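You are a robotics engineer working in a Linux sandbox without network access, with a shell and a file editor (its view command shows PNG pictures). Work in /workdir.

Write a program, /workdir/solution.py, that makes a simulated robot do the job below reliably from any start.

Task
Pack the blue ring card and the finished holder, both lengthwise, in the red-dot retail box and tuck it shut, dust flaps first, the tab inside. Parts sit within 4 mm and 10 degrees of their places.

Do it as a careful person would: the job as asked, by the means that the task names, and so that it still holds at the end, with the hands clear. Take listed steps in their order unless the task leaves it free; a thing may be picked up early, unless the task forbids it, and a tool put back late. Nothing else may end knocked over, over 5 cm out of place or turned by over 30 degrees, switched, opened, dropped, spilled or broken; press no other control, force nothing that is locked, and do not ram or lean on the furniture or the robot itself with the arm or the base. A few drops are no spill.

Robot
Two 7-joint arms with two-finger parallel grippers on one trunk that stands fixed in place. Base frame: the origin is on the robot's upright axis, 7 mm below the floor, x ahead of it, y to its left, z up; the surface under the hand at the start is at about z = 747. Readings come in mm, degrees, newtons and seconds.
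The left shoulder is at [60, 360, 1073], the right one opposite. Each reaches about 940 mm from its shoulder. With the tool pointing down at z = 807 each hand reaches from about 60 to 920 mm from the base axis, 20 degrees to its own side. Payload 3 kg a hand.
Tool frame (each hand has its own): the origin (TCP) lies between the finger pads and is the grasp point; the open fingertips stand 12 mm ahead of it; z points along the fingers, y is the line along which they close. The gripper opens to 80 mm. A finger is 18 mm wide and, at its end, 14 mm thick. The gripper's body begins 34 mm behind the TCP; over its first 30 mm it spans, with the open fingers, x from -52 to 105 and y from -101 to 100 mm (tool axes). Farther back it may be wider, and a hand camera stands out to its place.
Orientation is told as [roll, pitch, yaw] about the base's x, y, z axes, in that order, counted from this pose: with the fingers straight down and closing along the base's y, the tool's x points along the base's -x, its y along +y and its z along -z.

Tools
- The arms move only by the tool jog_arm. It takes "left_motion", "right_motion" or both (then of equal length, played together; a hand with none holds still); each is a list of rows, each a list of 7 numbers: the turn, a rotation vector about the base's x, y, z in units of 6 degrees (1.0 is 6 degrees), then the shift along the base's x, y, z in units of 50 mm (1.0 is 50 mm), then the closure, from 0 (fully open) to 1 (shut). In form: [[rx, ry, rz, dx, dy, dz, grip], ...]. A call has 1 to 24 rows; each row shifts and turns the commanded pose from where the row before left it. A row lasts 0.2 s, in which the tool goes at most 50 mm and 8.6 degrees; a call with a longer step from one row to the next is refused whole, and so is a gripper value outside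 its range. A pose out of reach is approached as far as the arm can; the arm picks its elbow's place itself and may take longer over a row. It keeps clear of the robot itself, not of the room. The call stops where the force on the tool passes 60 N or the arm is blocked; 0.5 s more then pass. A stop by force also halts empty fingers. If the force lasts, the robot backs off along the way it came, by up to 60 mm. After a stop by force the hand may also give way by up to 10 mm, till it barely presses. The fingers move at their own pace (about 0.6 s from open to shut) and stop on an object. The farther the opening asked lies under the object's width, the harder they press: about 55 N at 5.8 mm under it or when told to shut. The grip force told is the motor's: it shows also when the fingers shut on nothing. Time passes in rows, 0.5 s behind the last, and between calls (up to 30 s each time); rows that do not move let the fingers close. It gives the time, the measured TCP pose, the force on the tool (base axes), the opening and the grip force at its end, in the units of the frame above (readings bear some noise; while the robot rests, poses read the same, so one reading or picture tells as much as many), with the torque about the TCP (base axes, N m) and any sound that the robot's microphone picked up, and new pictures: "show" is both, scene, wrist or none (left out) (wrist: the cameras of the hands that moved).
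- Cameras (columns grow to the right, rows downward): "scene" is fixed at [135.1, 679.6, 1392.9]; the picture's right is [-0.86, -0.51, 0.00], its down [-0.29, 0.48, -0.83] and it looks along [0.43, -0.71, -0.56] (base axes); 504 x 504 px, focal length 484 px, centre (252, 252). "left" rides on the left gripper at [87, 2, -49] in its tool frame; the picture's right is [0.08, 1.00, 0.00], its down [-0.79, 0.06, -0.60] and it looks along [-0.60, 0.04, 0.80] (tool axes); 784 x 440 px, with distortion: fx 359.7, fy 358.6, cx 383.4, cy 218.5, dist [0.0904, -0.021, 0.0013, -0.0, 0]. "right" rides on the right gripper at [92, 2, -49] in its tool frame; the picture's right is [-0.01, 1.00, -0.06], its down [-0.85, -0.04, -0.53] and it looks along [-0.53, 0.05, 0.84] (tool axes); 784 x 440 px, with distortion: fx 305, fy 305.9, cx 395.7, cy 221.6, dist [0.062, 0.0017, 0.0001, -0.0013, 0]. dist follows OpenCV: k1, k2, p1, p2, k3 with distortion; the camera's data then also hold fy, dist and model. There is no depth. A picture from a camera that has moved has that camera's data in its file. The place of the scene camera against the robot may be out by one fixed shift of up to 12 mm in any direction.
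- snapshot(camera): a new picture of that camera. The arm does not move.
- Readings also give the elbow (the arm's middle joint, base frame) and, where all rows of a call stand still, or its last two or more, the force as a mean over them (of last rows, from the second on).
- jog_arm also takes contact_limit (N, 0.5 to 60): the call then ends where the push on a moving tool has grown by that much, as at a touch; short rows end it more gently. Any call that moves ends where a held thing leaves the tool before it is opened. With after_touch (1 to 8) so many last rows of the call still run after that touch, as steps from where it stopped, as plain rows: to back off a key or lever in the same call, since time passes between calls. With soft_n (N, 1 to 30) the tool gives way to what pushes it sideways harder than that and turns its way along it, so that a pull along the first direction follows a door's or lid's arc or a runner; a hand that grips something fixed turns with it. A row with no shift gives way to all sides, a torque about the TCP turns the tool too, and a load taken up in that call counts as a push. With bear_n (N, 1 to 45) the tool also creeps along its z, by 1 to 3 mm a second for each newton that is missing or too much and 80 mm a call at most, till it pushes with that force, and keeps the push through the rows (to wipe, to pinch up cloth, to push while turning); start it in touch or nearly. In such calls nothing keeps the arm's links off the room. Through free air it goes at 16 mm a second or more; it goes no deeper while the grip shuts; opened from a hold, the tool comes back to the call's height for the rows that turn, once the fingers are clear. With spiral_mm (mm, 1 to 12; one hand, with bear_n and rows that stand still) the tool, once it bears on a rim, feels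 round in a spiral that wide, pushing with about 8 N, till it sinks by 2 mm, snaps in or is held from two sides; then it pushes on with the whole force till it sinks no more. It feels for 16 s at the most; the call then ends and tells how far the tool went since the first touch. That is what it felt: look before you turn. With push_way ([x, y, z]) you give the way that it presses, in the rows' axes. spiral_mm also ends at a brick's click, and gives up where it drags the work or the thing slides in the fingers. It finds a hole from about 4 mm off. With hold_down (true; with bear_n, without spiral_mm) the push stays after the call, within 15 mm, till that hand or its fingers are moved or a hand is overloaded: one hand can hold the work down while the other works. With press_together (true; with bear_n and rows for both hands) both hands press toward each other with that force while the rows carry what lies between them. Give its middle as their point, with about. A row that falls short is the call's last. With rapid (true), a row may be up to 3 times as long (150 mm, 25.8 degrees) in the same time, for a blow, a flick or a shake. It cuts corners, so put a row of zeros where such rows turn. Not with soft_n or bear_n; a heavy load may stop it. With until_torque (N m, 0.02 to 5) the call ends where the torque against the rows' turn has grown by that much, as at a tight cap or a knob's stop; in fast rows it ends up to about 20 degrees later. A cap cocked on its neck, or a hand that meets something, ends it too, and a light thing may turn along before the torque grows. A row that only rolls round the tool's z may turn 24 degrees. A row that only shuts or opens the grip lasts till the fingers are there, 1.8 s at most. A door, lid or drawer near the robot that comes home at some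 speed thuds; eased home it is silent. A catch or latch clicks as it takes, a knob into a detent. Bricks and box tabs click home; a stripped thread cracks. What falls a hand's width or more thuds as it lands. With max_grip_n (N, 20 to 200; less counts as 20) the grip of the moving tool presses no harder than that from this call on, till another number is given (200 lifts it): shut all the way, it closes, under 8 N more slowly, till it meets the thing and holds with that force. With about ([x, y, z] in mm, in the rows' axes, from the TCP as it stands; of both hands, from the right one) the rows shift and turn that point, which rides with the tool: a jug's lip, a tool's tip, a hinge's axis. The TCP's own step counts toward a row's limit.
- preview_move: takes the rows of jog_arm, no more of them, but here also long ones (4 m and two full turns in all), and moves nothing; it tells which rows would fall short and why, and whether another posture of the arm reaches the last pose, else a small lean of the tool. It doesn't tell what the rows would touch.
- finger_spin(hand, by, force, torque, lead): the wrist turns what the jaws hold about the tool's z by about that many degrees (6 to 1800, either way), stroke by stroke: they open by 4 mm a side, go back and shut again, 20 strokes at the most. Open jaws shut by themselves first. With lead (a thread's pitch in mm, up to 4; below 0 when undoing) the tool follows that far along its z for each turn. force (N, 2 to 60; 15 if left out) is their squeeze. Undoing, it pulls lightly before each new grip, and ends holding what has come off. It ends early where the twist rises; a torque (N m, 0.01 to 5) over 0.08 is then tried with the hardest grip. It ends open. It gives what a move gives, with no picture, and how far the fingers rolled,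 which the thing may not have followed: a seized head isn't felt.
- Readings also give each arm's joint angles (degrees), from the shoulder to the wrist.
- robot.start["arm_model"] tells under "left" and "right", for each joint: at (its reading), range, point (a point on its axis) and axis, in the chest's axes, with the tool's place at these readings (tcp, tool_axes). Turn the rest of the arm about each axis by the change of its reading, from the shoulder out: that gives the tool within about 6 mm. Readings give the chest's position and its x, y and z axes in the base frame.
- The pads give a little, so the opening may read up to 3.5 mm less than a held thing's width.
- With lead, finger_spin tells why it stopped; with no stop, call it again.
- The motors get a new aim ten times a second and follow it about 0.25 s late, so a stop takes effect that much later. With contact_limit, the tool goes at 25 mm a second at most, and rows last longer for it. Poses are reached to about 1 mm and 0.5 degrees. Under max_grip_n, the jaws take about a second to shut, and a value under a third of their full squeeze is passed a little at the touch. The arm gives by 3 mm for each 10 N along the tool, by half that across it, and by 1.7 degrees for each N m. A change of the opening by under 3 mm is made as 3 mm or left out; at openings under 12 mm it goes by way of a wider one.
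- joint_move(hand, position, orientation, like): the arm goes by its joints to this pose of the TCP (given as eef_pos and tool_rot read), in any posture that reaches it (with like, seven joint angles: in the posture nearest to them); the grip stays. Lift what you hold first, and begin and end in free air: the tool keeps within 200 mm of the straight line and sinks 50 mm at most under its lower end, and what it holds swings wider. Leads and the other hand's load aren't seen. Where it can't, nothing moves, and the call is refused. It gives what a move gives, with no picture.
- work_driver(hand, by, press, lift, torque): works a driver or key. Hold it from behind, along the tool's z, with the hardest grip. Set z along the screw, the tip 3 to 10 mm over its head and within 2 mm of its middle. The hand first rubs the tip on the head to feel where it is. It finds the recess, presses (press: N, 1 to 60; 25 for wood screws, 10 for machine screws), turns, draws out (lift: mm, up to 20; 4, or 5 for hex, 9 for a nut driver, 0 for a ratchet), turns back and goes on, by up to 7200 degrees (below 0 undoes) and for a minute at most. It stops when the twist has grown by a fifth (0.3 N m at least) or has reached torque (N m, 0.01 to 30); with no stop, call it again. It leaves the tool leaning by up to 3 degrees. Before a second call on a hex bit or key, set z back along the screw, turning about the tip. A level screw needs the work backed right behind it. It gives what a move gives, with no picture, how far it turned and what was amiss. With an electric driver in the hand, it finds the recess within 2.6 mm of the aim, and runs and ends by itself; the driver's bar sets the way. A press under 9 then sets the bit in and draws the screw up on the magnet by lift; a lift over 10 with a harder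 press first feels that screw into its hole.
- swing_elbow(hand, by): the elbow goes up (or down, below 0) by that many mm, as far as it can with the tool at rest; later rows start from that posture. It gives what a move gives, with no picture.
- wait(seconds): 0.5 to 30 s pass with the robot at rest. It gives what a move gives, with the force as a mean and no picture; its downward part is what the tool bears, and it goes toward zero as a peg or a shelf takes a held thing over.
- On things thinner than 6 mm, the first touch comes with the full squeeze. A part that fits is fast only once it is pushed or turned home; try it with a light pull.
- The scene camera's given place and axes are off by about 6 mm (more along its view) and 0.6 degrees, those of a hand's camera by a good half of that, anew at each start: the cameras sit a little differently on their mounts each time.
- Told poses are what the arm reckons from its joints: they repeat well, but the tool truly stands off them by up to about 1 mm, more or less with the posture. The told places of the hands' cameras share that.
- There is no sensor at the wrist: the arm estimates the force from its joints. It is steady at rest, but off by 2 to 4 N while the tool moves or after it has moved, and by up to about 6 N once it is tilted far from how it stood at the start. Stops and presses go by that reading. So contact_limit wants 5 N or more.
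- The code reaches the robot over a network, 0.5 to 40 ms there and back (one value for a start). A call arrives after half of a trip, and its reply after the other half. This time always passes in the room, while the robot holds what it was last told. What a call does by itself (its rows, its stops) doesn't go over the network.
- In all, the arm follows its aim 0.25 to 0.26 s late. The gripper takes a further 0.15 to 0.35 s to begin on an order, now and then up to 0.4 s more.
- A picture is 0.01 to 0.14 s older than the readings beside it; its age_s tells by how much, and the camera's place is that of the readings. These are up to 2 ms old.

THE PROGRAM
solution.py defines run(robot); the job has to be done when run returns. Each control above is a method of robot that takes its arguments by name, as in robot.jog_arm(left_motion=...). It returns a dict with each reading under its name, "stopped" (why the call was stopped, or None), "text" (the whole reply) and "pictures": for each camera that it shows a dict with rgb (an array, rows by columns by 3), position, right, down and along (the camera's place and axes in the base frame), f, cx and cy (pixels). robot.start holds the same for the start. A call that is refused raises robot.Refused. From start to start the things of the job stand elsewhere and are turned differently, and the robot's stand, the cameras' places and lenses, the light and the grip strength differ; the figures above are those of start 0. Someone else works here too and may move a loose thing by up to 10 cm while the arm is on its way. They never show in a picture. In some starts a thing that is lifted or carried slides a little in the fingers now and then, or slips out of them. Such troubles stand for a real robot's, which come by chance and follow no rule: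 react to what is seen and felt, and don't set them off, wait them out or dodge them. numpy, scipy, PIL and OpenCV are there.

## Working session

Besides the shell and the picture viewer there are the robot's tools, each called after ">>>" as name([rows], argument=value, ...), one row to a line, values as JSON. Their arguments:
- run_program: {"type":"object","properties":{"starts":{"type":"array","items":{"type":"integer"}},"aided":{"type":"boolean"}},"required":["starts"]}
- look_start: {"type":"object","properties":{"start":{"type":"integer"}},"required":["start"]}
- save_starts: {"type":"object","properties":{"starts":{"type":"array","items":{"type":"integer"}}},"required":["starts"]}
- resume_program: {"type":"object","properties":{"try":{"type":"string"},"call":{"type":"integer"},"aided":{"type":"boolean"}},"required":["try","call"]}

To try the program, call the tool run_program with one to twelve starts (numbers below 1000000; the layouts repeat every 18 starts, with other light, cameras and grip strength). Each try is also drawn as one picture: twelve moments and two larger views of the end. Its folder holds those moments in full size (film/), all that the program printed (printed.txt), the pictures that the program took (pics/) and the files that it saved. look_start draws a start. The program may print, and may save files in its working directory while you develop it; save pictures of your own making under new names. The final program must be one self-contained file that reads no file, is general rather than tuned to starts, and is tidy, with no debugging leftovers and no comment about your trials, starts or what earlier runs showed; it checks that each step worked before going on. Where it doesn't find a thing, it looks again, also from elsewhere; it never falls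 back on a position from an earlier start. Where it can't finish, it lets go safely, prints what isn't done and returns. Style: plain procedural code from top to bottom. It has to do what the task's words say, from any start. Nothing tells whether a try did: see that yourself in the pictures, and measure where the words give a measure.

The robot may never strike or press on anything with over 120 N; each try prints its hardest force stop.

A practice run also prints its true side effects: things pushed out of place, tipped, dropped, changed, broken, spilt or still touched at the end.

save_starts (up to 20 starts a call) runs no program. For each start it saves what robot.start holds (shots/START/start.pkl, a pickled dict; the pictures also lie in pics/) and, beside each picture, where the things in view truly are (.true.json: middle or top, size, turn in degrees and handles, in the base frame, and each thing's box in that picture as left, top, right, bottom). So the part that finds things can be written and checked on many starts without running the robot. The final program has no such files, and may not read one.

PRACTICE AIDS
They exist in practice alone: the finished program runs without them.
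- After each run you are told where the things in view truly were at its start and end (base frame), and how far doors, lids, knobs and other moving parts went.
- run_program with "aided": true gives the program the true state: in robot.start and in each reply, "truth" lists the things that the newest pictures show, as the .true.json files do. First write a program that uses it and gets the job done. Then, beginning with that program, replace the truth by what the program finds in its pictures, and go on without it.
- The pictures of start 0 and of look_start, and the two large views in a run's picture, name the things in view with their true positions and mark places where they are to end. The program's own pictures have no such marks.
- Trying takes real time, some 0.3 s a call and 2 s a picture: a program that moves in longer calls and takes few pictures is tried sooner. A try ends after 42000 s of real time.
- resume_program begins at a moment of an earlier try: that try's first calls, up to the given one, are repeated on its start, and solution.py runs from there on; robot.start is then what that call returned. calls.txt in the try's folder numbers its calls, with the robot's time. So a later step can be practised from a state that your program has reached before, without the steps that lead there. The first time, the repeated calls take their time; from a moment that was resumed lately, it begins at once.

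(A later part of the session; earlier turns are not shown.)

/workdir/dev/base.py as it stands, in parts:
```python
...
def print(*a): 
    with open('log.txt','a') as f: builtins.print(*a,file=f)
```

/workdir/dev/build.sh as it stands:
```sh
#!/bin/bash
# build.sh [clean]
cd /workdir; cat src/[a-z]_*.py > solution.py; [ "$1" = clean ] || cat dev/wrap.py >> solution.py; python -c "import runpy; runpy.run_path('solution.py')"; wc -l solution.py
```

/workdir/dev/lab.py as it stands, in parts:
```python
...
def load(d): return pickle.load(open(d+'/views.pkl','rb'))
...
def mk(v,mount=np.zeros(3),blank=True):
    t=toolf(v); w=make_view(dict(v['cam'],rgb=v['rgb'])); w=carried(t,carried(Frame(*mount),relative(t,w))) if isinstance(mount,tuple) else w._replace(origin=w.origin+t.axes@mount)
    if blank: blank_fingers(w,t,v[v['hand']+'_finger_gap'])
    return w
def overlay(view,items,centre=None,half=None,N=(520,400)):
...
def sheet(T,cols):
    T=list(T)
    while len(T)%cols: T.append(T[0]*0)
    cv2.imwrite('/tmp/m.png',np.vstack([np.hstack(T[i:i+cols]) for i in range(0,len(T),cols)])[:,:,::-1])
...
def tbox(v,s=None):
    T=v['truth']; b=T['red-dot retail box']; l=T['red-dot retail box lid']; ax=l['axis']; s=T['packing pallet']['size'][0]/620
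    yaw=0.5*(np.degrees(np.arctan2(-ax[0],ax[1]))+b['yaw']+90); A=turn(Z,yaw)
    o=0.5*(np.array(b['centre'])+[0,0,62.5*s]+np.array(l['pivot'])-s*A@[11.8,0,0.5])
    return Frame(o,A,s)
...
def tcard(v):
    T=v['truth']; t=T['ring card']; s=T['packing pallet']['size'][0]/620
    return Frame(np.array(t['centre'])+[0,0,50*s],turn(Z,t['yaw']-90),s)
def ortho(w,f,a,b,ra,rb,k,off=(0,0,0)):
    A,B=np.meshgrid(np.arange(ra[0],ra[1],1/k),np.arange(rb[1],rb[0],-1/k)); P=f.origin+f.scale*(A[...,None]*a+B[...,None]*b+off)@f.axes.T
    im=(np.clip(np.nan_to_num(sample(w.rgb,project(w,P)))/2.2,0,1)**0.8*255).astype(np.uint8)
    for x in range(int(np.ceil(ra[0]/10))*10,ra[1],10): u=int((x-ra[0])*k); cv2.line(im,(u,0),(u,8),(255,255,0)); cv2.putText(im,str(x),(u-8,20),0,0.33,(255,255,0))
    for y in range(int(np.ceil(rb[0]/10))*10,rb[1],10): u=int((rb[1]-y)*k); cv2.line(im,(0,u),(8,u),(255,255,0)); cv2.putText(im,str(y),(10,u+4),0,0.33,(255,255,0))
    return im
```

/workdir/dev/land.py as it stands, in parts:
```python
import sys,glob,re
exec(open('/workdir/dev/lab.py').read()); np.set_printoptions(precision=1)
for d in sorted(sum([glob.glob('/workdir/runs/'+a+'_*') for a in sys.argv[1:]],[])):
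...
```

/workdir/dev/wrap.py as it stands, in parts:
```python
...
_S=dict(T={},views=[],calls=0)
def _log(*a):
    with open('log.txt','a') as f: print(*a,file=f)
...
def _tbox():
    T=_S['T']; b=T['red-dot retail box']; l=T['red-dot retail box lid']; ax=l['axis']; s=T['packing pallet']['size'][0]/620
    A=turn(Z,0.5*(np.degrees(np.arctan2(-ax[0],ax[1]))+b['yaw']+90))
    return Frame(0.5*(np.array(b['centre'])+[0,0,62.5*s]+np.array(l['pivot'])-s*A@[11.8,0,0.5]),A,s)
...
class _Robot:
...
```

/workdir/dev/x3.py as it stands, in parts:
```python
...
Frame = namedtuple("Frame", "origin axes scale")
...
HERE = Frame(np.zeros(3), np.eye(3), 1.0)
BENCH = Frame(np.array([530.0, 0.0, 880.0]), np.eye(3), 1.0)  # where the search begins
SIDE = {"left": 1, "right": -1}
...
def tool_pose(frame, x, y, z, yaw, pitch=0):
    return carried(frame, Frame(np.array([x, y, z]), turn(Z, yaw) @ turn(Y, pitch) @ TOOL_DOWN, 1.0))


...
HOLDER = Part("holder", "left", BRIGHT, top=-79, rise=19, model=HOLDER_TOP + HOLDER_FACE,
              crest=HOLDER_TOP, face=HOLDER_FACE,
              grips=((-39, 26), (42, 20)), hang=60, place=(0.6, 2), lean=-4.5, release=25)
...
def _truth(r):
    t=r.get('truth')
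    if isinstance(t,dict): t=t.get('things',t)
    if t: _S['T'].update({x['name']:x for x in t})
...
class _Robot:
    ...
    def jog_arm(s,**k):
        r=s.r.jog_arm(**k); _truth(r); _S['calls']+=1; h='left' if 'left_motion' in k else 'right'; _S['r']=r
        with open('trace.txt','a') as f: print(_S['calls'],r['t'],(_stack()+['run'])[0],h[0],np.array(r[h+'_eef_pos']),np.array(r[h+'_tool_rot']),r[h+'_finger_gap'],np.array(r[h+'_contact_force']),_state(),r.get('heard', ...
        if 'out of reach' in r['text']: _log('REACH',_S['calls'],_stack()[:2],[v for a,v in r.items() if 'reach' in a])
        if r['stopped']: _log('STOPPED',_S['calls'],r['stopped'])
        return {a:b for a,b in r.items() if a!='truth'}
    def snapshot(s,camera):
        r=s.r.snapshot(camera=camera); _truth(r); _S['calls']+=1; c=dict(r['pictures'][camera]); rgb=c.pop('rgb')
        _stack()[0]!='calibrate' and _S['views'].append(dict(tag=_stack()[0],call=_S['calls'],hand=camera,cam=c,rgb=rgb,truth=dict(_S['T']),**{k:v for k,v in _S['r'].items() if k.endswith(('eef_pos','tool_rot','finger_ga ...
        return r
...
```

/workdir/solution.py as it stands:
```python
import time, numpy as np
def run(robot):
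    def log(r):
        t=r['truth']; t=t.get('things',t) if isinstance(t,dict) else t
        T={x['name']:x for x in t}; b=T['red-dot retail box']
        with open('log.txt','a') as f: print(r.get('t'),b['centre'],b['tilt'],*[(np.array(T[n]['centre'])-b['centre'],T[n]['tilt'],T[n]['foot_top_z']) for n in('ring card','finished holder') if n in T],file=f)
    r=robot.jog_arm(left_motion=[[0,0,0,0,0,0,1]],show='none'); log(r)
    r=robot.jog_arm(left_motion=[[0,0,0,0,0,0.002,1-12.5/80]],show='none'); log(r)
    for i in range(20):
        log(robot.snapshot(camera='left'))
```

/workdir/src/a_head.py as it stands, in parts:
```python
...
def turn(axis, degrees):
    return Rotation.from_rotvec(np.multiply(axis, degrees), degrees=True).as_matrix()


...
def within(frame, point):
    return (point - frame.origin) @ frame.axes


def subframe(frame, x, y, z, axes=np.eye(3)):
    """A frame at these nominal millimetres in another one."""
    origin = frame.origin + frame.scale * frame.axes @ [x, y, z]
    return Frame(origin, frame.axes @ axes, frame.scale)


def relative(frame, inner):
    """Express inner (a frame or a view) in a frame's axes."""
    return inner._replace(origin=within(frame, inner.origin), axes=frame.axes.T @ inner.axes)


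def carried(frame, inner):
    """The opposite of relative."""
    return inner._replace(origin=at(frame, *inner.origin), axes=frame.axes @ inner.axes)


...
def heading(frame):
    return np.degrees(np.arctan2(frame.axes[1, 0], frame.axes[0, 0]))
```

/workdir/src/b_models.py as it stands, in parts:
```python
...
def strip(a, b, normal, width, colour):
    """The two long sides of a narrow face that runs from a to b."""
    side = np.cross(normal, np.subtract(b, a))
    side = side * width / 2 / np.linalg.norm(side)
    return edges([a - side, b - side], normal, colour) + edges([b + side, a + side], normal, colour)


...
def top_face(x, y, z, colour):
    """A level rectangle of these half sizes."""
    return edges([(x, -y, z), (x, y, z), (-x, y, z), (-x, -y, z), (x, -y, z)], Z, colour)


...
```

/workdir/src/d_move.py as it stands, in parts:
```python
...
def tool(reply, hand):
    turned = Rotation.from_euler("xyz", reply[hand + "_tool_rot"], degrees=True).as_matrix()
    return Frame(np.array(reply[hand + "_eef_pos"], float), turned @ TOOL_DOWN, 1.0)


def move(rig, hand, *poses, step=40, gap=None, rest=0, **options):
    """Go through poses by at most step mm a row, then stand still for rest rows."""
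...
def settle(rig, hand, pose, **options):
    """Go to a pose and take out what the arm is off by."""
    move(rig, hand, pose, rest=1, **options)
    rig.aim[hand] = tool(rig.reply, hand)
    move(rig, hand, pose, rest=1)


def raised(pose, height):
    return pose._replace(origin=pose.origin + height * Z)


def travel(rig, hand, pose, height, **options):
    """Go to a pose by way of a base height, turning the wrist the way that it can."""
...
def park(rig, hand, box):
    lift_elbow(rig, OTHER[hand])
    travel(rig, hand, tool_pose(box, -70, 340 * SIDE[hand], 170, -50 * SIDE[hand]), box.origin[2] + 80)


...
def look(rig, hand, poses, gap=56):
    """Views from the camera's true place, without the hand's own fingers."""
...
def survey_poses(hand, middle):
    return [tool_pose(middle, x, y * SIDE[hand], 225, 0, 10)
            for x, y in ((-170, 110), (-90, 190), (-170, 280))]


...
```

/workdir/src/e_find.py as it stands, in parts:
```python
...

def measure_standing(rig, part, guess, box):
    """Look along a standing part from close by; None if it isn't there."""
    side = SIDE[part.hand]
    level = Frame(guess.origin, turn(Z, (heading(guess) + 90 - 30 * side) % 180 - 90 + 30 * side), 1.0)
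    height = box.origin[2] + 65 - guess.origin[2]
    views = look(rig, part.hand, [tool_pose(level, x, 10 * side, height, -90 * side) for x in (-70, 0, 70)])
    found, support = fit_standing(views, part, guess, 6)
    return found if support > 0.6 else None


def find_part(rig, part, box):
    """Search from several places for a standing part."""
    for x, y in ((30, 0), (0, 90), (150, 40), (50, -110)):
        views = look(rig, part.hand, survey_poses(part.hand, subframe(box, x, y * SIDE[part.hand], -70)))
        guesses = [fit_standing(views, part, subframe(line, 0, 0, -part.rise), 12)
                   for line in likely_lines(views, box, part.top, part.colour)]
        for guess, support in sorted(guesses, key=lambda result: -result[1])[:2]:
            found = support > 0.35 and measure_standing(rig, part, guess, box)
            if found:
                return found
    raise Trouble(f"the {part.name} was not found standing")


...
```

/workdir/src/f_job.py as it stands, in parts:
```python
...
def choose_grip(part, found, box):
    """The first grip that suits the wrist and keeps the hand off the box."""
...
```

```bash
cd /workdir && sed -n 11,30p dev/lab.py; sed -n 42,52p dev/lab.py; cat > /tmp/q.py <<'E'
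exec(open('/workdir/dev/lab.py').read())
V=load('/workdir/runs/035_start45'); T=[]
for v in [v for v in V if v['hand']=='right' and v['tag'] in('measure_standing','find_part')][:6]:
    c=tcard(v); f=subframe(c,0,0,-100)
    if abs(heading(f))>90: f=subframe(f,0,0,0,turn(Z,180))
    T.append(overlay(mk(v),[(top_face(13,60,15,ANY),f)],f.origin,130))
sheet(T,3)
E
python /tmp/q.py
```

```text
def overlay(view,items,centre=None,half=None,N=(520,400)):
    im=np.clip(view.rgb/2.2,0,1)**0.8*255
    P=np.vstack([f.origin+np.array(m)[:,:2].reshape(-1,3)@f.axes.T*f.scale for m,f in items]); uv=np.clip(project(view,P),0,[784,440])
    c=(uv.min(0)+uv.max(0))/2; k=-max(((uv.max(0)-uv.min(0))+30)/N)
    M=np.array([[k,0,c[0]-k*N[0]/2],[0,k,c[1]-k*N[1]/2]])
    im=cv2.warpAffine(im.astype(np.uint8),M,N,flags=cv2.INTER_CUBIC|cv2.WARP_INVERSE_MAP)
    for m,f in items:
        m=np.array(m,float); con=contrasts(view,m,f.origin[None],f.axes[None]*f.scale,1)[0]
        q=(project(view,f.origin+m[:,:2]@f.axes.T*f.scale)-M[:,2])/k
        for (a,b),c in zip(q,con):
            a,b=a+.2*(b-a),b+.2*(a-b)
            if np.isfinite(c): cv2.line(im,tuple((a*16).astype(int).tolist()),tuple((b*16).astype(int).tolist()),(255,255,0) if c>0.025 else (255,0,0),1,cv2.LINE_AA,4)
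    return im
def sheet(T,cols):
    T=list(T)
    while len(T)%cols: T.append(T[0]*0)
    cv2.imwrite('/tmp/m.png',np.vstack([np.hstack(T[i:i+cols]) for i in range(0,len(T),cols)])[:,:,::-1])
RUNS=sorted(glob.glob('/workdir/runs/010_*')+glob.glob('/workdir/runs/016_*'))
try: MF=pickle.load(open('/workdir/dev/mounts_f.pkl','rb'))
except Exception: MF={}
def tcard(v):
    T=v['truth']; t=T['ring card']; s=T['packing pallet']['size'][0]/620
    return Frame(np.array(t['centre'])+[0,0,50*s],turn(Z,t['yaw']-90),s)
def ortho(w,f,a,b,ra,rb,k,off=(0,0,0)):
    A,B=np.meshgrid(np.arange(ra[0],ra[1],1/k),np.arange(rb[1],rb[0],-1/k)); P=f.origin+f.scale*(A[...,None]*a+B[...,None]*b+off)@f.axes.T
    im=(np.clip(np.nan_to_num(sample(w.rgb,project(w,P)))/2.2,0,1)**0.8*255).astype(np.uint8)
    for x in range(int(np.ceil(ra[0]/10))*10,ra[1],10): u=int((x-ra[0])*k); cv2.line(im,(u,0),(u,8),(255,255,0)); cv2.putText(im,str(x),(u-8,20),0,0.33,(255,255,0))
    for y in range(int(np.ceil(rb[0]/10))*10,rb[1],10): u=int((rb[1]-y)*k); cv2.line(im,(0,u),(8,u),(255,255,0)); cv2.putText(im,str(y),(10,u+4),0,0.33,(255,255,0))
    return im
```

View /tmp/m.png

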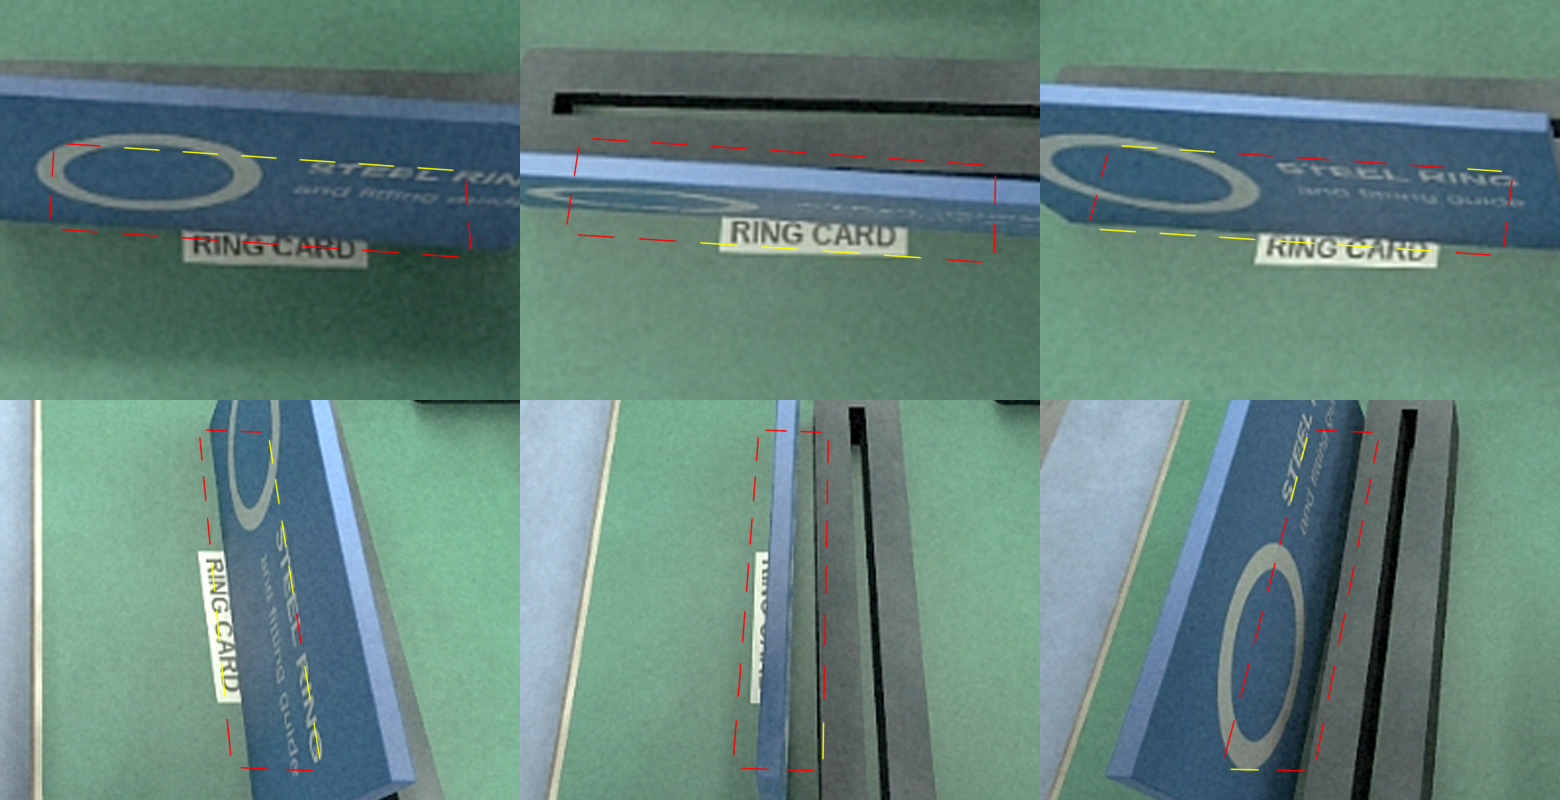

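```bash
cd /workdir && cat > /tmp/q.py <<'E'
exec(open('/workdir/dev/lab.py').read())
for s in (45,47,46):
    V=load(f'/workdir/runs/035_start{s}')
    W=[v for v in V if v['hand']=='right' and v['tag'] in('measure_standing','find_part')][:6]
    b=tbox(W[-1]); 
    best=[]
    for w in (14,15,16,17,18,19,20):
        f,q=fit([mk(v) for v in W],top_face(w,90,0,-GREEN),subframe(b,-100,-200,-100),shift=(12,12,15),tilt=(0,0,2),seeds=2000)
        best.append((round(q,2),w,within(b,f.origin)/b.scale))
    print(s,b.origin,heading(b),b.scale,within(b,tcard(W[0]).origin)/b.scale,sorted(best,key=lambda r:-r[0])[:3])
E
python /tmp/q.py; grep -n "measure_box\|find_part" runs/035_start47/trace.txt | cut -c1-40 | tr '\n' ';'
```

```text
45 [532.44   5.   864.7 ] 0.0 0.9419354838709677 [-124.68 -194.28  -25.06] [(np.float64(0.41), 16, array([ -98.63, -204.73, -107.53])), (np.float64(0.38), 17, array([ -99.44, -204.44, -108.75])), (np.float64(0.36), 15, array([ -98.82, -205.29, -105.67]))]
47 [582.99  31.92 877.45] 0.7864693488417417 0.9338709677419355 [-100.25 -204.16  -25.44] [(np.float64(0.35), 16, array([ -97.68, -204.78,  -98.28])), (np.float64(0.35), 17, array([ -97.41, -204.86,  -96.94])), (np.float64(0.31), 20, array([ -94.25, -204.8 ,  -98.02]))]
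46 [530.76  -3.29 880.7 ] 2.931202613055874 0.9741935483870968 [ -99.63 -204.27  -25.65] [(np.float64(0.38), 15, array([-102.28, -202.28,  -95.89])), (np.float64(0.38), 16, array([-102.42, -201.07,  -93.54])), (np.float64(0.37), 17, array([-101.81, -201.29,  -91.65]))]
62:90 108.3 measure_box r [494.   18.7 9;63:91 109.1 measure_box r [494.2  18.2 9;64:93 110.8 measure_box r [584.7  19.1 9;65:94 111.6 measure_box r [584.6  19.2 9;66:96 113.0 measure_box r [629.5  19.7 9;67:97 113.7 measure_box r [629.5  19.8 9;71:102 124.3 measure_box r [493.5  19.5 ;72:103 126.4 measure_box r [493.5  19.4 ;73:105 128.2 measure_box r [583.3  19.9 ;74:106 128.9 measure_box r [583.3  19.9 ;75:108 130.3 measure_box r [628.4  20.7 ;76:109 131.0 measure_box r [628.3  20.7 ;77:111 135.2 find_part r [ 441.5  -80.1 ;78:112 136.0 find_part r [ 441.6  -79.9 ;79:114 137.8 find_part r [ 522.3 -159.6 ;80:115 138.5 find_part r [ 522.2 -159.4 ;81:117 140.3 find_part r [ 443.2 -249.8 ;82:118 141.0 find_part r [ 443.5 -249.5 ;106:148 186.9 measure_box r [492.1  18.6;107:149 189.2 measure_box r [492.3  18.5;108:151 191.0 measure_box r [582.2  19.7;109:152 191.7 measure_box r [582.1  19.8;110:154 193.1 measure_box r [627.9  20.6;111:155 193.8 measure_box r [627.8  20.6;113:158 200.2 measure_box l [492.3  43.1;114:159 202.4 measure_box l [492.3  43.4;115:161 204.2 measure_box l [582.7  44.8;116:162 204.9 measure_box l [582.6  44.7;117:164 206.3 measure_box l [627.4  44.7;118:165 207.0 measure_box l [627.2  44.6;119:167 211.1 find_part l [ 439.2  140.4;120:168 211.9 find_part l [ 439.   140.5;121:170 213.7 find_part l [ 518.   221.6;122:171 214.4 find_part l [ 518.   221.5;123:173 216.3 find_part l [ 437.3  310.1;124:174 217.1 find_part l [ 437.2  310.4;149:205 270.8 measure_box l [492.6  43.3;150:206 273.0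 measure_box l [492.6  43.3;151:208 274.8 measure_box l [582.8  44.6;152:209 275.5 measure_box l [582.6  44.5;153:211 276.9 measure_box l [627.3  45.1;154:212 277.6 measure_box l [627.4  45. ;170:231 312.6 measure_box r [492.4  19.5;171:232 315.0 measure_box r [492.3  19.7;172:234 316.8 measure_box r [582.3  20.6;173:235 317.5 measure_box r [582.3  20.6;174:237 318.9 measure_box r [627.1  20.4;175:238 319.6 measure_box r [627.2  20.5;182:246 334.3 measure_box l [500.7  42.1;183:247 335.1 measure_box l [500.8  42.5;184:249 336.8 measure_box l [591.3  44.3;185:250 337.6 measure_box l [591.1  44.2;186:252 339.1 measure_box l [635.4  44.7;187:253 339.8 measure_box l [636.4  44. ;
```

```bash
cd /workdir && cat > dev/x5_tail.py <<'E'
def _th():
    T=_S['T']; t=T['finished holder']; s=T['packing pallet']['size'][0]/620
    return Frame(np.array(t['centre']),turn(Z,t['yaw']+90),s),t['tilt']
def run(robot):
    robot=_Robot(robot)
    rig = SimpleNamespace(robot=robot, reply=robot.start, mount={'left':HERE,'right':HERE}); _S['r']=robot.start
    rig.aim = {hand: tool(rig.reply, hand) for hand in SIDE}
    rig.gap = {hand: 80 for hand in SIDE}
    look(rig,'left',survey_poses('left',BENCH)[:1]); box=_tbox(); xs=None
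    for tip,lean,gap,force in _V:
        h,tilt=_th()
        if abs(tilt-90)>20: break
        h=h._replace(axes=h.axes@turn(X,-3.3))
        grip=choose_grip(HOLDER._replace(grips=((-39,26),)),h,box)
        travel(rig,'left',raised(grip,35),rig.aim['left'].origin[2],gap=30); settle(rig,'left',grip,step=10)
        move(rig,'left',gap=0,rest=1,max_grip_n=force); held=relative(grip,h)
        if xs is None:
            p=carried(subframe(box,-130,-204,-94,turn(X,-3.3)),relative(held,HERE))
            travel(rig,'left',p,box.origin[2]+60); settle(rig,'left',p)
            with suppress(Trouble): move(rig,'left',p._replace(origin=p.origin+16*box.axes[:,0]),step=0.7,contact_limit=5)
            a,t=_th(); xs=within(box,a.origin)[0]/box.scale; print('stop',xs,t,rig.reply['left_contact_force']); xs-=4.5
            move(rig,'left',p)
        move(rig,'left',raised(rig.aim['left'],40))
        p=carried(subframe(box,xs+28*np.radians(tip),-204,-6,turn(Y,tip)@turn(X,lean)),relative(held,HERE))
        settle(rig,'left',p)
        a,t0=_th(); move(rig,'left',gap=gap,rest=7); b,tilt=_th(); d=within(box,b.origin)-within(box,a.origin)
        _log('DROP',tip,lean,gap,force,t0,tilt,round(d[0]),round(d[1]),round(heading(b)-heading(a)))
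E
dev/build.sh; (cat dev/x5_tail.py; echo "_V=[(t,-4.5,12.5,45) for t in [-2.5,-1.5]*10+[-0.7]*12+[0]*12+[1]*10]") >> solution.py
```

```text
976 solution.py
```

>>> resume_program(try="035_start47", call=165, aided=true)

```text
start 47: the program crashed; ended at 226 s after 8 calls; force stops 0; side effects: retail holder is still touched; picture: runs/037_start47/film.png
truly, at the start (base frame, mm): ring card middle [492.0, -160.0, 807.0], turned 91.0 degrees; finished holder middle [475.0, 210.0, 785.0], turned 36.0 degrees; red-dot retail box right dust flap middle [585.0, -44.0, 885.0], turned to 92.0 degrees (shut 0.0, open 90.0); red-dot retail box left dust flap middle [583.0, 109.0, 885.0], turned to 92.0 degrees (shut 0.0, open 90.0); green-sealed box middle [649.0, 450.0, 816.0], turned -98.0 degrees; red-dot retail box tuck tab middle [597.0, 32.0, 904.0], turned to 20.0 degrees (shut 90.0, open 22.0); red-dot retail box lid middle [596.0, 32.0, 888.0], turned to 100.0 degrees (shut 0.0, open 110.0); red-sealed box middle [706.0, 440.0, 816.0], turned -98.0 degrees; red-dot retail box middle [583.0, 32.0, 819.0], turned -89.0 degrees; blue-sealed box middle [764.0, 434.0, 816.0], turned -98.0 degrees; ribbed foam stand middle [735.0, 438.0, 766.0], turned -98.0 degrees; packing pallet middle [546.0, 32.0, 774.0], turned -89.0 degrees; orange-sealed box middle [820.0, 424.0, 816.0], turned -98.0 degrees
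truly, at the end (base frame, mm): ring card middle [588.0, 33.0, 810.0], turned 91.0 degrees; finished holder middle [463.0, -152.0, 911.0], turned -87.0 degrees; red-dot retail box lid middle [601.0, 32.0, 885.0], turned to 138.4 degrees (shut 0.0, open 110.0); red-dot retail box tuck tab middle [613.0, 32.0, 897.0], turned to 11.5 degrees (shut 90.0, open 22.0); red-dot retail box middle [583.0, 32.0, 819.0], turned -89.0 degrees; packing pallet middle [546.0, 32.0, 774.0], turned -89.0 degrees; red-dot retail box left dust flap middle [582.0, 108.0, 885.0], turned to 91.4 degrees (shut 0.0, open 90.0)
truly, parts that move: red-dot retail box right dust flap turns from 0 (shut) to 90 (open) degrees: 92 at the start, 91.4 to 92 on the way, 91.4 at the end; red-dot retail box left dust flap turns from 0 (shut) to 90 (open) degrees: 92 at the start, 91.4 to 92 on the way, 91.4 at the end; red-dot retail box tuck tab turns from 90 (shut) to 22 (open) degrees: 20 at the start, -0 to 20 on the way, 11.5 at the end; red-dot retail box lid turns from 0 (shut) to 110 (open) degrees: 100 at the start, 100 to 175 on the way, 138.4 at the end
Traceback (most recent call last):
  File "solution.py", line 995, in run
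    travel(rig,'left',p,box.origin[2]+60); settle(rig,'left',p)
    ~~~~~~^^^^^^^^^^^^^^^^^^^^^^^^^^^^^^^
  File "solution.py", line 372, in travel
    move(rig, hand, up, Frame((up.origin + over.origin) / 2, upright, 1.0), over, pose, **options)
    ~~~~^^^^^^^^^^^^^^^^^^^^^^^^^^^^^^^^^^^^^^^^^^^^^^^^^^^^^^^^^^^^^^^^^^^^^^^^^^^^^^^^^^^^^^^^^^
  File "solution.py", line 351, in move
    raise OutOfReach(f"the {hand} hand can't reach its place")
<run_path>.OutOfReach: the left hand can't reach its place
```

```bash
cd /workdir && grep -E "DROP|REACH|STOP" runs/037_*/log.txt | cut -c1-100
```

```text
REACH 8 ['run'] ['row 20 (row 20: the arm would meet the other arm; short by 9.0 mm and 3.0 degrees)
```

```bash
cd /workdir && sed -i "s/box=_tbox(); xs=None/box=_tbox(); xs=None; move(rig,'right',tool_pose(box,-150,-600,200,0))/" dev/x5_tail.py && dev/build.sh; (cat dev/x5_tail.py; echo "_V=[(t,-4.5,12.5,45) for t in [-2.5,-1.5]*10+[-0.7]*12+[0]*12+[1]*10]") >> solution.py; ls -d runs/03[6-9]*
```

```text
976 solution.py
runs/036_start44
runs/037_start47
```

>>> resume_program(try="035_start47", call=165, aided=true)

```text
start 47: the program ran to its end; ended at 264 s after 33 calls; force stops 0; side effects: retail holder was dropped, not set down; picture: runs/038_start47/film.png
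truly, at the start (base frame, mm): ring card middle [492.0, -160.0, 807.0], turned 91.0 degrees; finished holder middle [475.0, 210.0, 785.0], turned 36.0 degrees; red-dot retail box right dust flap middle [585.0, -44.0, 885.0], turned to 92.0 degrees (shut 0.0, open 90.0); red-dot retail box left dust flap middle [583.0, 109.0, 885.0], turned to 92.0 degrees (shut 0.0, open 90.0); green-sealed box middle [649.0, 450.0, 816.0], turned -98.0 degrees; red-dot retail box tuck tab middle [597.0, 32.0, 904.0], turned to 20.0 degrees (shut 90.0, open 22.0); red-dot retail box lid middle [596.0, 32.0, 888.0], turned to 100.0 degrees (shut 0.0, open 110.0); red-sealed box middle [706.0, 440.0, 816.0], turned -98.0 degrees; red-dot retail box middle [583.0, 32.0, 819.0], turned -89.0 degrees; blue-sealed box middle [764.0, 434.0, 816.0], turned -98.0 degrees; ribbed foam stand middle [735.0, 438.0, 766.0], turned -98.0 degrees; packing pallet middle [546.0, 32.0, 774.0], turned -89.0 degrees; orange-sealed box middle [820.0, 424.0, 816.0], turned -98.0 degrees
truly, at the end (base frame, mm): ring card middle [589.0, 33.0, 810.0], turned 91.0 degrees; finished holder middle [441.0, -160.0, 763.0], turned -92.0 degrees; red-dot retail box lid middle [601.0, 32.0, 885.0], turned to 138.3 degrees (shut 0.0, open 110.0); red-dot retail box middle [583.0, 32.0, 819.0], turned -89.0 degrees; red-dot retail box tuck tab middle [613.0, 32.0, 897.0], turned to 12.0 degrees (shut 90.0, open 22.0); packing pallet middle [546.0, 32.0, 774.0], turned -89.0 degrees; red-dot retail box left dust flap middle [582.0, 108.0, 885.0], turned to 91.0 degrees (shut 0.0, open 90.0)
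truly, parts that move: red-dot retail box right dust flap turns from 0 (shut) to 90 (open) degrees: 92 at the start, 91.7 to 92 on the way, 91.7 at the end; red-dot retail box left dust flap turns from 0 (shut) to 90 (open) degrees: 92 at the start, 91 to 92 on the way, 91 at the end; red-dot retail box tuck tab turns from 90 (shut) to 22 (open) degrees: 20 at the start, 11.2 to 20 on the way, 12 at the end; red-dot retail box lid turns from 0 (shut) to 110 (open) degrees: 100 at the start, 100 to 138.6 on the way, 138.3 at the end
stop -119.53311095168682 90 [0.4, 0.0, -1.0]
```

```bash
cd /workdir && d=$(ls -d runs/0* | tail -1); echo $d; grep -E "DROP|REACH|STOP" $d/log.txt | cut -c1-100
```

```text
runs/038_start47
STOPPED 12 stopped in row 18 (left hand): the force on the tool changed by as much as was asked; the
DROP -2.5 -4.5 12.5 45 92 91 0 1 -1
DROP -1.5 -4.5 12.5 45 91 91 -1 1 -1
DROP -2.5 -4.5 12.5 45 93 180 -27 0 -3
```

```bash
cd /workdir && for d in runs/028_* runs/029_*; do tail -c 130 $d/printed.txt; echo; done
cat > dev/x5_tail.py <<'E'
def _th():
    T=_S['T']; t=T['finished holder']; s=T['packing pallet']['size'][0]/620
    return Frame(np.array(t['centre']),turn(Z,t['yaw']+90),s),t['tilt']
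def run(robot):
    raw=robot; robot=_Robot(robot)
    rig = SimpleNamespace(robot=robot, reply=robot.start, mount={'left':HERE,'right':HERE}); _S['r']=robot.start
    rig.aim = {hand: tool(rig.reply, hand) for hand in SIDE}
    rig.gap = {hand: 80 for hand in SIDE}
    look(rig,'left',survey_poses('left',BENCH)[:1]); box=_tbox(); move(rig,'right',tool_pose(box,-150,-600,200,0))
    for n,(gy,gz,tip,lean,gap,force,z) in enumerate(_V):
        h,tilt=_th()
        if abs(tilt-90)>25: break
        h=subframe(h,-25*np.radians(tilt-90.5),0,0,turn(X,-3.3))
        grip=choose_grip(HOLDER._replace(grips=((gy,gz),)),h,box)
        travel(rig,'left',raised(grip,35),rig.aim['left'].origin[2],gap=30); settle(rig,'left',grip,step=10)
        move(rig,'left',gap=0,rest=1,max_grip_n=force); h=h._replace(origin=_th()[0].origin); held=relative(grip,h)
        held=held._replace(origin=held.origin*[1,0,1])
        p=carried(subframe(box,-76,-204,z,turn(Y,tip)@turn(X,lean)),relative(held,HERE))
        move(rig,'left',raised(rig.aim['left'],40))
        if n==0: travel(rig,'left',p,box.origin[2]+60)
        settle(rig,'left',p)
        a,t0=_th(); rig.gap['left']=gap; out=[]; tt=_S['T']['finished holder']['foot_top_z']
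        rig.reply=robot.jog_arm(left_motion=[[0,0,0,0,0,0,1-gap/80]],right_motion=[[0,0,0,0,0,0.2*(-1)**n,0]])
        for i in range(7):
            b,tilt=_th(); d=within(box,b.origin)-within(box,a.origin); out.append(f'{tilt}'+(f'^{d[2]:.0f}' if within(box,b.origin)[2]>-92*box.scale else ''))
            time.sleep(0.015); _truth(raw.snapshot(camera='left'))
        move(rig,'left',rest=2)
        b,tilt=_th(); d=within(box,b.origin)-within(box,a.origin)
        _log('DROP',gy,tip,lean,gap,force,z,'|',t0,f'h{tt[1]-tt[0]-56*box.scale:.0f}','|',*out,'|',tilt,round(d[0]),round(d[1]),round(heading(b)-heading(a)))
E
dev/build.sh; (cat dev/x5_tail.py; echo "_V=[(-39,26,t,-4.5,12.5,45,-6) for t in [0,-1,0,-2]*6+[1]*10]") >> solution.py
```

```text
 k,v in _S['r'].items() if k.endswith(('eef_pos','tool_rot','finger_gap'))}))
    ~~~~~~~~^^^
IndexError: list index out of range

 k,v in _S['r'].items() if k.endswith(('eef_pos','tool_rot','finger_gap'))}))
    ~~~~~~~~^^^
IndexError: list index out of range

 k,v in _S['r'].items() if k.endswith(('eef_pos','tool_rot','finger_gap'))}))
    ~~~~~~~~^^^
IndexError: list index out of range

 | (-39, 30) [-1. -0.] 0 | (-5, 12.5) [-1. -0.] 0 | (-28, 12.5) [-1. -0.] -1 | (-39, 12.5) [0. 0.] 0 | (-39, 30) [-29.   0.] -3 | 
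| (-39, 30) [-2.  1.] 0 | (-5, 12.5) [-1.  1.] 0 | (-28, 12.5) [-1.  1.] 0 | (-39, 12.5) [-1.  1.] 0 | (-39, 30) [-25.   1.] -4 | 
976 solution.py
```

>>> resume_program(try="035_start47", call=165, aided=true)

```text
start 47: the program ran to its end; ended at 245 s after 37 calls; force stops 0; side effects: retail holder was dropped, not set down; picture: runs/039_start47/film.png
truly, at the start (base frame, mm): ring card middle [492.0, -160.0, 807.0], turned 91.0 degrees; finished holder middle [475.0, 210.0, 785.0], turned 36.0 degrees; red-dot retail box right dust flap middle [585.0, -44.0, 885.0], turned to 92.0 degrees (shut 0.0, open 90.0); red-dot retail box left dust flap middle [583.0, 109.0, 885.0], turned to 92.0 degrees (shut 0.0, open 90.0); green-sealed box middle [649.0, 450.0, 816.0], turned -98.0 degrees; red-dot retail box tuck tab middle [597.0, 32.0, 904.0], turned to 20.0 degrees (shut 90.0, open 22.0); red-dot retail box lid middle [596.0, 32.0, 888.0], turned to 100.0 degrees (shut 0.0, open 110.0); red-sealed box middle [706.0, 440.0, 816.0], turned -98.0 degrees; red-dot retail box middle [583.0, 32.0, 819.0], turned -89.0 degrees; blue-sealed box middle [764.0, 434.0, 816.0], turned -98.0 degrees; ribbed foam stand middle [735.0, 438.0, 766.0], turned -98.0 degrees; packing pallet middle [546.0, 32.0, 774.0], turned -89.0 degrees; orange-sealed box middle [820.0, 424.0, 816.0], turned -98.0 degrees
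truly, at the end (base frame, mm): ring card middle [589.0, 33.0, 810.0], turned 91.0 degrees; finished holder middle [519.0, -159.0, 777.0], turned -91.0 degrees; red-dot retail box lid middle [601.0, 32.0, 885.0], turned to 138.5 degrees (shut 0.0, open 110.0); red-dot retail box tuck tab middle [613.0, 32.0, 897.0], turned to 11.5 degrees (shut 90.0, open 22.0); red-dot retail box middle [583.0, 32.0, 819.0], turned -89.0 degrees; packing pallet middle [546.0, 32.0, 774.0], turned -89.0 degrees; retail box leaflet middle [875.0, 32.0, 882.0], turned -80.0 degrees
truly, parts that move: red-dot retail box right dust flap turns from 0 (shut) to 90 (open) degrees: 92 at the start, 91.7 to 92 on the way, 91.7 at the end; red-dot retail box left dust flap turns from 0 (shut) to 90 (open) degrees: 92 at the start, 91.6 to 92 on the way, 91.6 at the end; red-dot retail box tuck tab turns from 90 (shut) to 22 (open) degrees: 20 at the start, 11.2 to 20 on the way, 11.5 at the end; red-dot retail box lid turns from 0 (shut) to 110 (open) degrees: 100 at the start, 100 to 138.6 on the way, 138.5 at the end
```

```bash
cd /workdir && d=$(ls -d runs/0* | tail -1); echo $d; grep -E "DROP|REACH|STOP" $d/log.txt | cut -c5-120
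```

```text
runs/039_start47
 -39 0 -4.5 12.5 45 -6 | 90 h10 | 90 90 90 90 91 90 90 | 91 -1 1 1
 -39 -1 -4.5 12.5 45 -6 | 91 h11 | 141 141 141 141 141 141 141 | 141 5 0 -2
```

```bash
cd /workdir && tail -24 runs/039_start47/calls.txt | tr '\n' ';'; tail -14 runs/039_start47/trace.txt | sed -e 's/box t.*| holder/h/; s/| L.*  *\([a-z]*\)  *#.*/\1/' | cut -c1-170; python - <<'E'
exec(open('/workdir/dev/lab.py').read())
V=load('/workdir/runs/035_start45')
W=[v for v in V if v['hand']=='right' and v['tag'] in('measure_standing','find_part')][:6]
b=tbox(W[-1])
sheet([ortho(mk(v),b,X,Y,(-140,-50),(-310,-100),3,(0,0,-103)) for v in W[1:]],5)
E
```

```text
179 232.2 s snapshot;180 232.2 s snapshot;181 232.3 s snapshot;182 232.4 s snapshot;183 232.4 s snapshot;184 232.5 s snapshot;185 232.6 s snapshot;186 233.5 s jog_arm;187 235.5 s jog_arm;188 237.0 s jog_arm;189 237.9 s jog_arm;190 239.5 s jog_arm;191 240.4 s jog_arm;192 241.5 s jog_arm;193 242.5 s jog_arm;194 243.7 s jog_arm;195 243.8 s snapshot;196 243.8 s snapshot;197 243.9 s snapshot;198 243.9 s snapshot;199 244.0 s snapshot;200 244.1 s snapshot;201 244.1 s snapshot;202 245.1 s jog_arm;10 229.0 run l [ 515.7 -195.4  898.1] [  0.1  -1.1 -89.2] 4.8 [ 1.7 -1.  -3. ] h -70.6,-192.0,52 t90 y0 h10 
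11 230.0 run l [ 515.6 -195.1  898.5] [  0.1  -1.1 -89.2] 4.8 [-0.4 -0.2 -3.2] h -70.6,-192.0,52 t90 y0 h11 
12 230.9 run l [ 514.8 -194.5  899.4] [  0.1  -1.2 -89.7] 4.8 [-0.2  0.2 -2.6] h -71.6,-191.0,53 t90 y-1 h10 
13 232.1 run l [ 514.8 -194.4  899.4] [  0.1  -1.2 -89.7] 12.6 [-0.1  0.3 -2. ] h -72.6,-190.0,-34 t90 y0 h7 
14 233.5 run l [ 514.8 -194.4  899.3] [  0.1  -1.2 -89.7] 12.6 [-0.1  0.2 -2. ] h -72.6,-190.0,-34 t91 y0 h7 
15 235.5 run l [ 513.  -194.   846.9] [ -0.2  -0.3 -89.1] 29.7 [-0.4  1.1  0.1] h -72.6,-190.0,-34 t91 y0 h7 
16 237.0 run l [ 512.4 -194.3  811.3] [ -0.2  -0.2 -89.2] 29.7 [ 0.3 -1.8 -1.9] h -72.6,-190.0,-34 t91 y0 h7 
17 237.9 run l [ 513.7 -194.   811.4] [  0.1   0.2 -89.2] 29.7 [-0.1  0.9 -1.7] h -72.6,-190.0,-34 t91 y0 h7 
18 239.5 run l [ 513.7 -194.   811.4] [  0.2   0.2 -89.2] 4.8 [-0.1  1.1 -1.3] h -72.6,-190.0,-34 t90 y0 h7 
19 240.4 run l [ 514.  -193.1  851.1] [  0.1   0.2 -89.1] 4.8 [ 0.9  0.4 -2.3] h -72.6,-189.0,5 t90 y0 h8 
20 241.5 run l [ 514.5 -194.   898.9] [  1.2  -0.8 -89.2] 4.8 [ 0.6  0.3 -3.8] h -70.6,-190.0,52 t91 y0 h11 
21 242.5 run l [ 514.5 -194.   898.7] [  0.8  -1.2 -89.2] 4.8 [-0.5  0.7 -2.2] h -71.6,-190.0,52 t91 y0 h11 
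22 243.7 run l [ 514.5 -194.   898.8] [  0.8  -1.2 -89.2] 12.6 [ 1.2 -0.1 -1.5] h -66.6,-190.1,-42 t141 y-2 h-11 
23 245.1 run l [ 514.5 -194.   898.7] [  0.8  -1.2 -89.2] 12.6 [ 1.2  0.  -1.5] h -66.6,-190.1,-42 t141 y-2 h-11 
```

View /tmp/m.png

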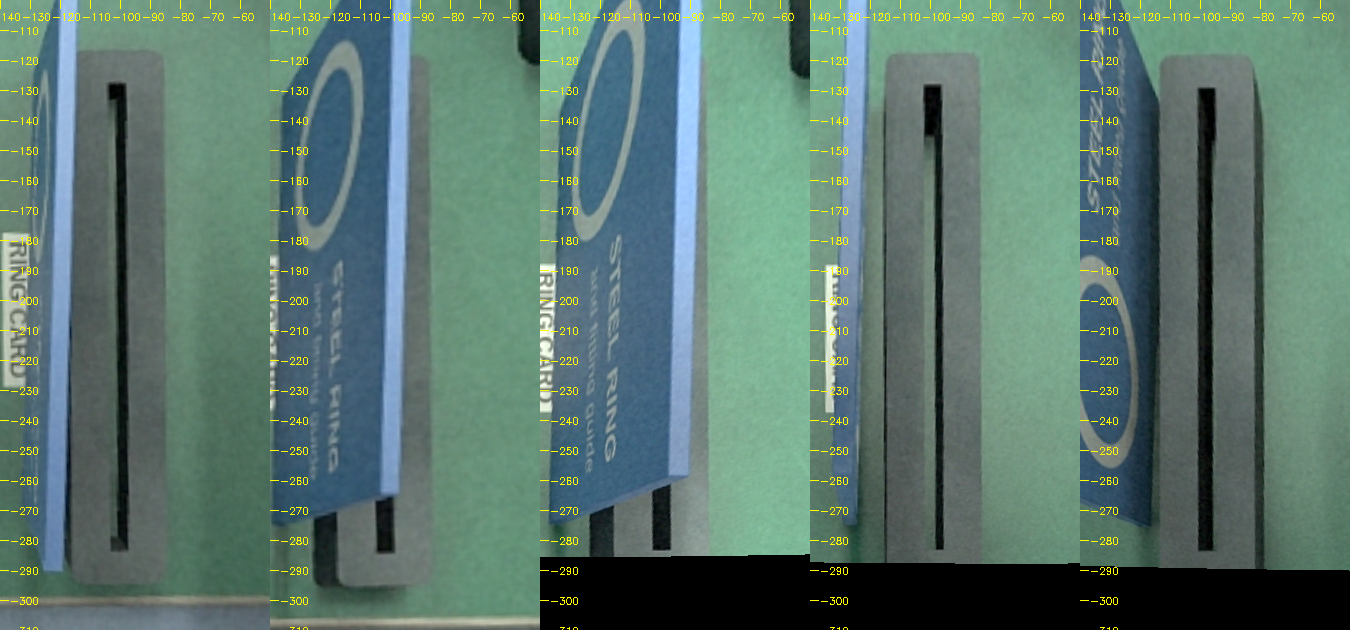

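```bash
cd /workdir && cat > dev/x5_tail.py <<'E'
def _th():
    T=_S['T']; t=T['finished holder']; s=T['packing pallet']['size'][0]/620; th=np.degrees((t['foot_top_z'][1]-t['foot_top_z'][0]-56*s)/(146*s))
    return Frame(np.array(t['centre']),turn(Z,t['yaw']+90)@turn(X,-3.3*(th>1.6)),s),t['tilt']
def run(robot):
    robot=_Robot(robot)
    rig = SimpleNamespace(robot=robot, reply=robot.start, mount={'left':HERE,'right':HERE}); _S['r']=robot.start
    rig.aim = {hand: tool(rig.reply, hand) for hand in SIDE}
    rig.gap = {hand: 80 for hand in SIDE}
    park(rig,'right',BENCH); look(rig,'left',survey_poses('left',BENCH)[:1]); box=_tbox()
    k=int(box.origin[0]*7)%len(_V)
    for n,(gy,gz,tip,lean,gap,force,z) in enumerate((_V[k:]+_V[:k])*(60//len(_V))):
        h,tilt=_th()
        if abs(tilt-90)>8: break
        grip=choose_grip(HOLDER._replace(grips=((gy,gz),(42,20))),h,box)
        travel(rig,'left',raised(grip,35),rig.aim['left'].origin[2],gap=30); settle(rig,'left',grip,step=10)
        move(rig,'left',gap=0,rest=1,max_grip_n=force); held=relative(grip,h)
        held=held._replace(origin=held.origin*[1,0,1])
        p=carried(subframe(box,-135,40,z,turn(Y,tip)@turn(X,lean)),relative(held,HERE))
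        if n==0: move(rig,'left',raised(rig.aim['left'],40)); travel(rig,'left',p,box.origin[2]+60)
        settle(rig,'left',p)
        a,t0=_th(); tt=_S['T']['finished holder']['foot_top_z']; ty=tool(rig.reply,'left').axes[:,1]; real=-np.degrees(ty[2])*np.sign(ty[0])
        move(rig,'left',gap=gap,rest=3)
        b,tilt=_th(); d=within(box,b.origin)-within(box,a.origin)
        _log('DROP',gy,tip,lean,gap,force,z,'|',f'{real:.1f}',t0,f'{tt[1]-tt[0]-56*box.scale:.0f}','|',tilt,round(d[0]),round(d[1]),round(heading(b)-heading(a)))
E
cat > dev/drops.py <<'E'
import sys,glob,collections,numpy as np
G=collections.defaultdict(list)
for d in sorted(sum([glob.glob('/workdir/runs/'+a+'_*') for a in sys.argv[1:]],[])):
    L=[l[5:].split('|') for l in open(d+'/log.txt') if l.startswith('DROP')]
    if L: print(d[-11:],len(L),'last:',*[x.strip()+' |' for x in L[-1]])
    for a,b,c in L: G[a].append([float(v) for v in (b+c).split()])
for k,v in sorted(G.items()):
    v=np.array(v); ok=abs(v[:,3]-90)<8
    print(k,'n',len(v),'fwd',(~ok&(v[:,4]<0)).sum(),'back',(~ok&(v[:,4]>0)).sum(),f'tip {v[:,0].mean():.1f} h {v[:,2].mean():.1f} dx {v[ok,4].mean():.1f}+-{v[ok,4].std():.1f} dy',dict(sorted(collections.Counter(v[ok,5].astype(int).tolist()).items())))
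E
dev/build.sh; (cat dev/x5_tail.py; echo "_V=[(-39,26,t,-4.5,12.5,45,-6) for t in [0.8,1.6,2.4]]") >> solution.py
```

```text
976 solution.py
```

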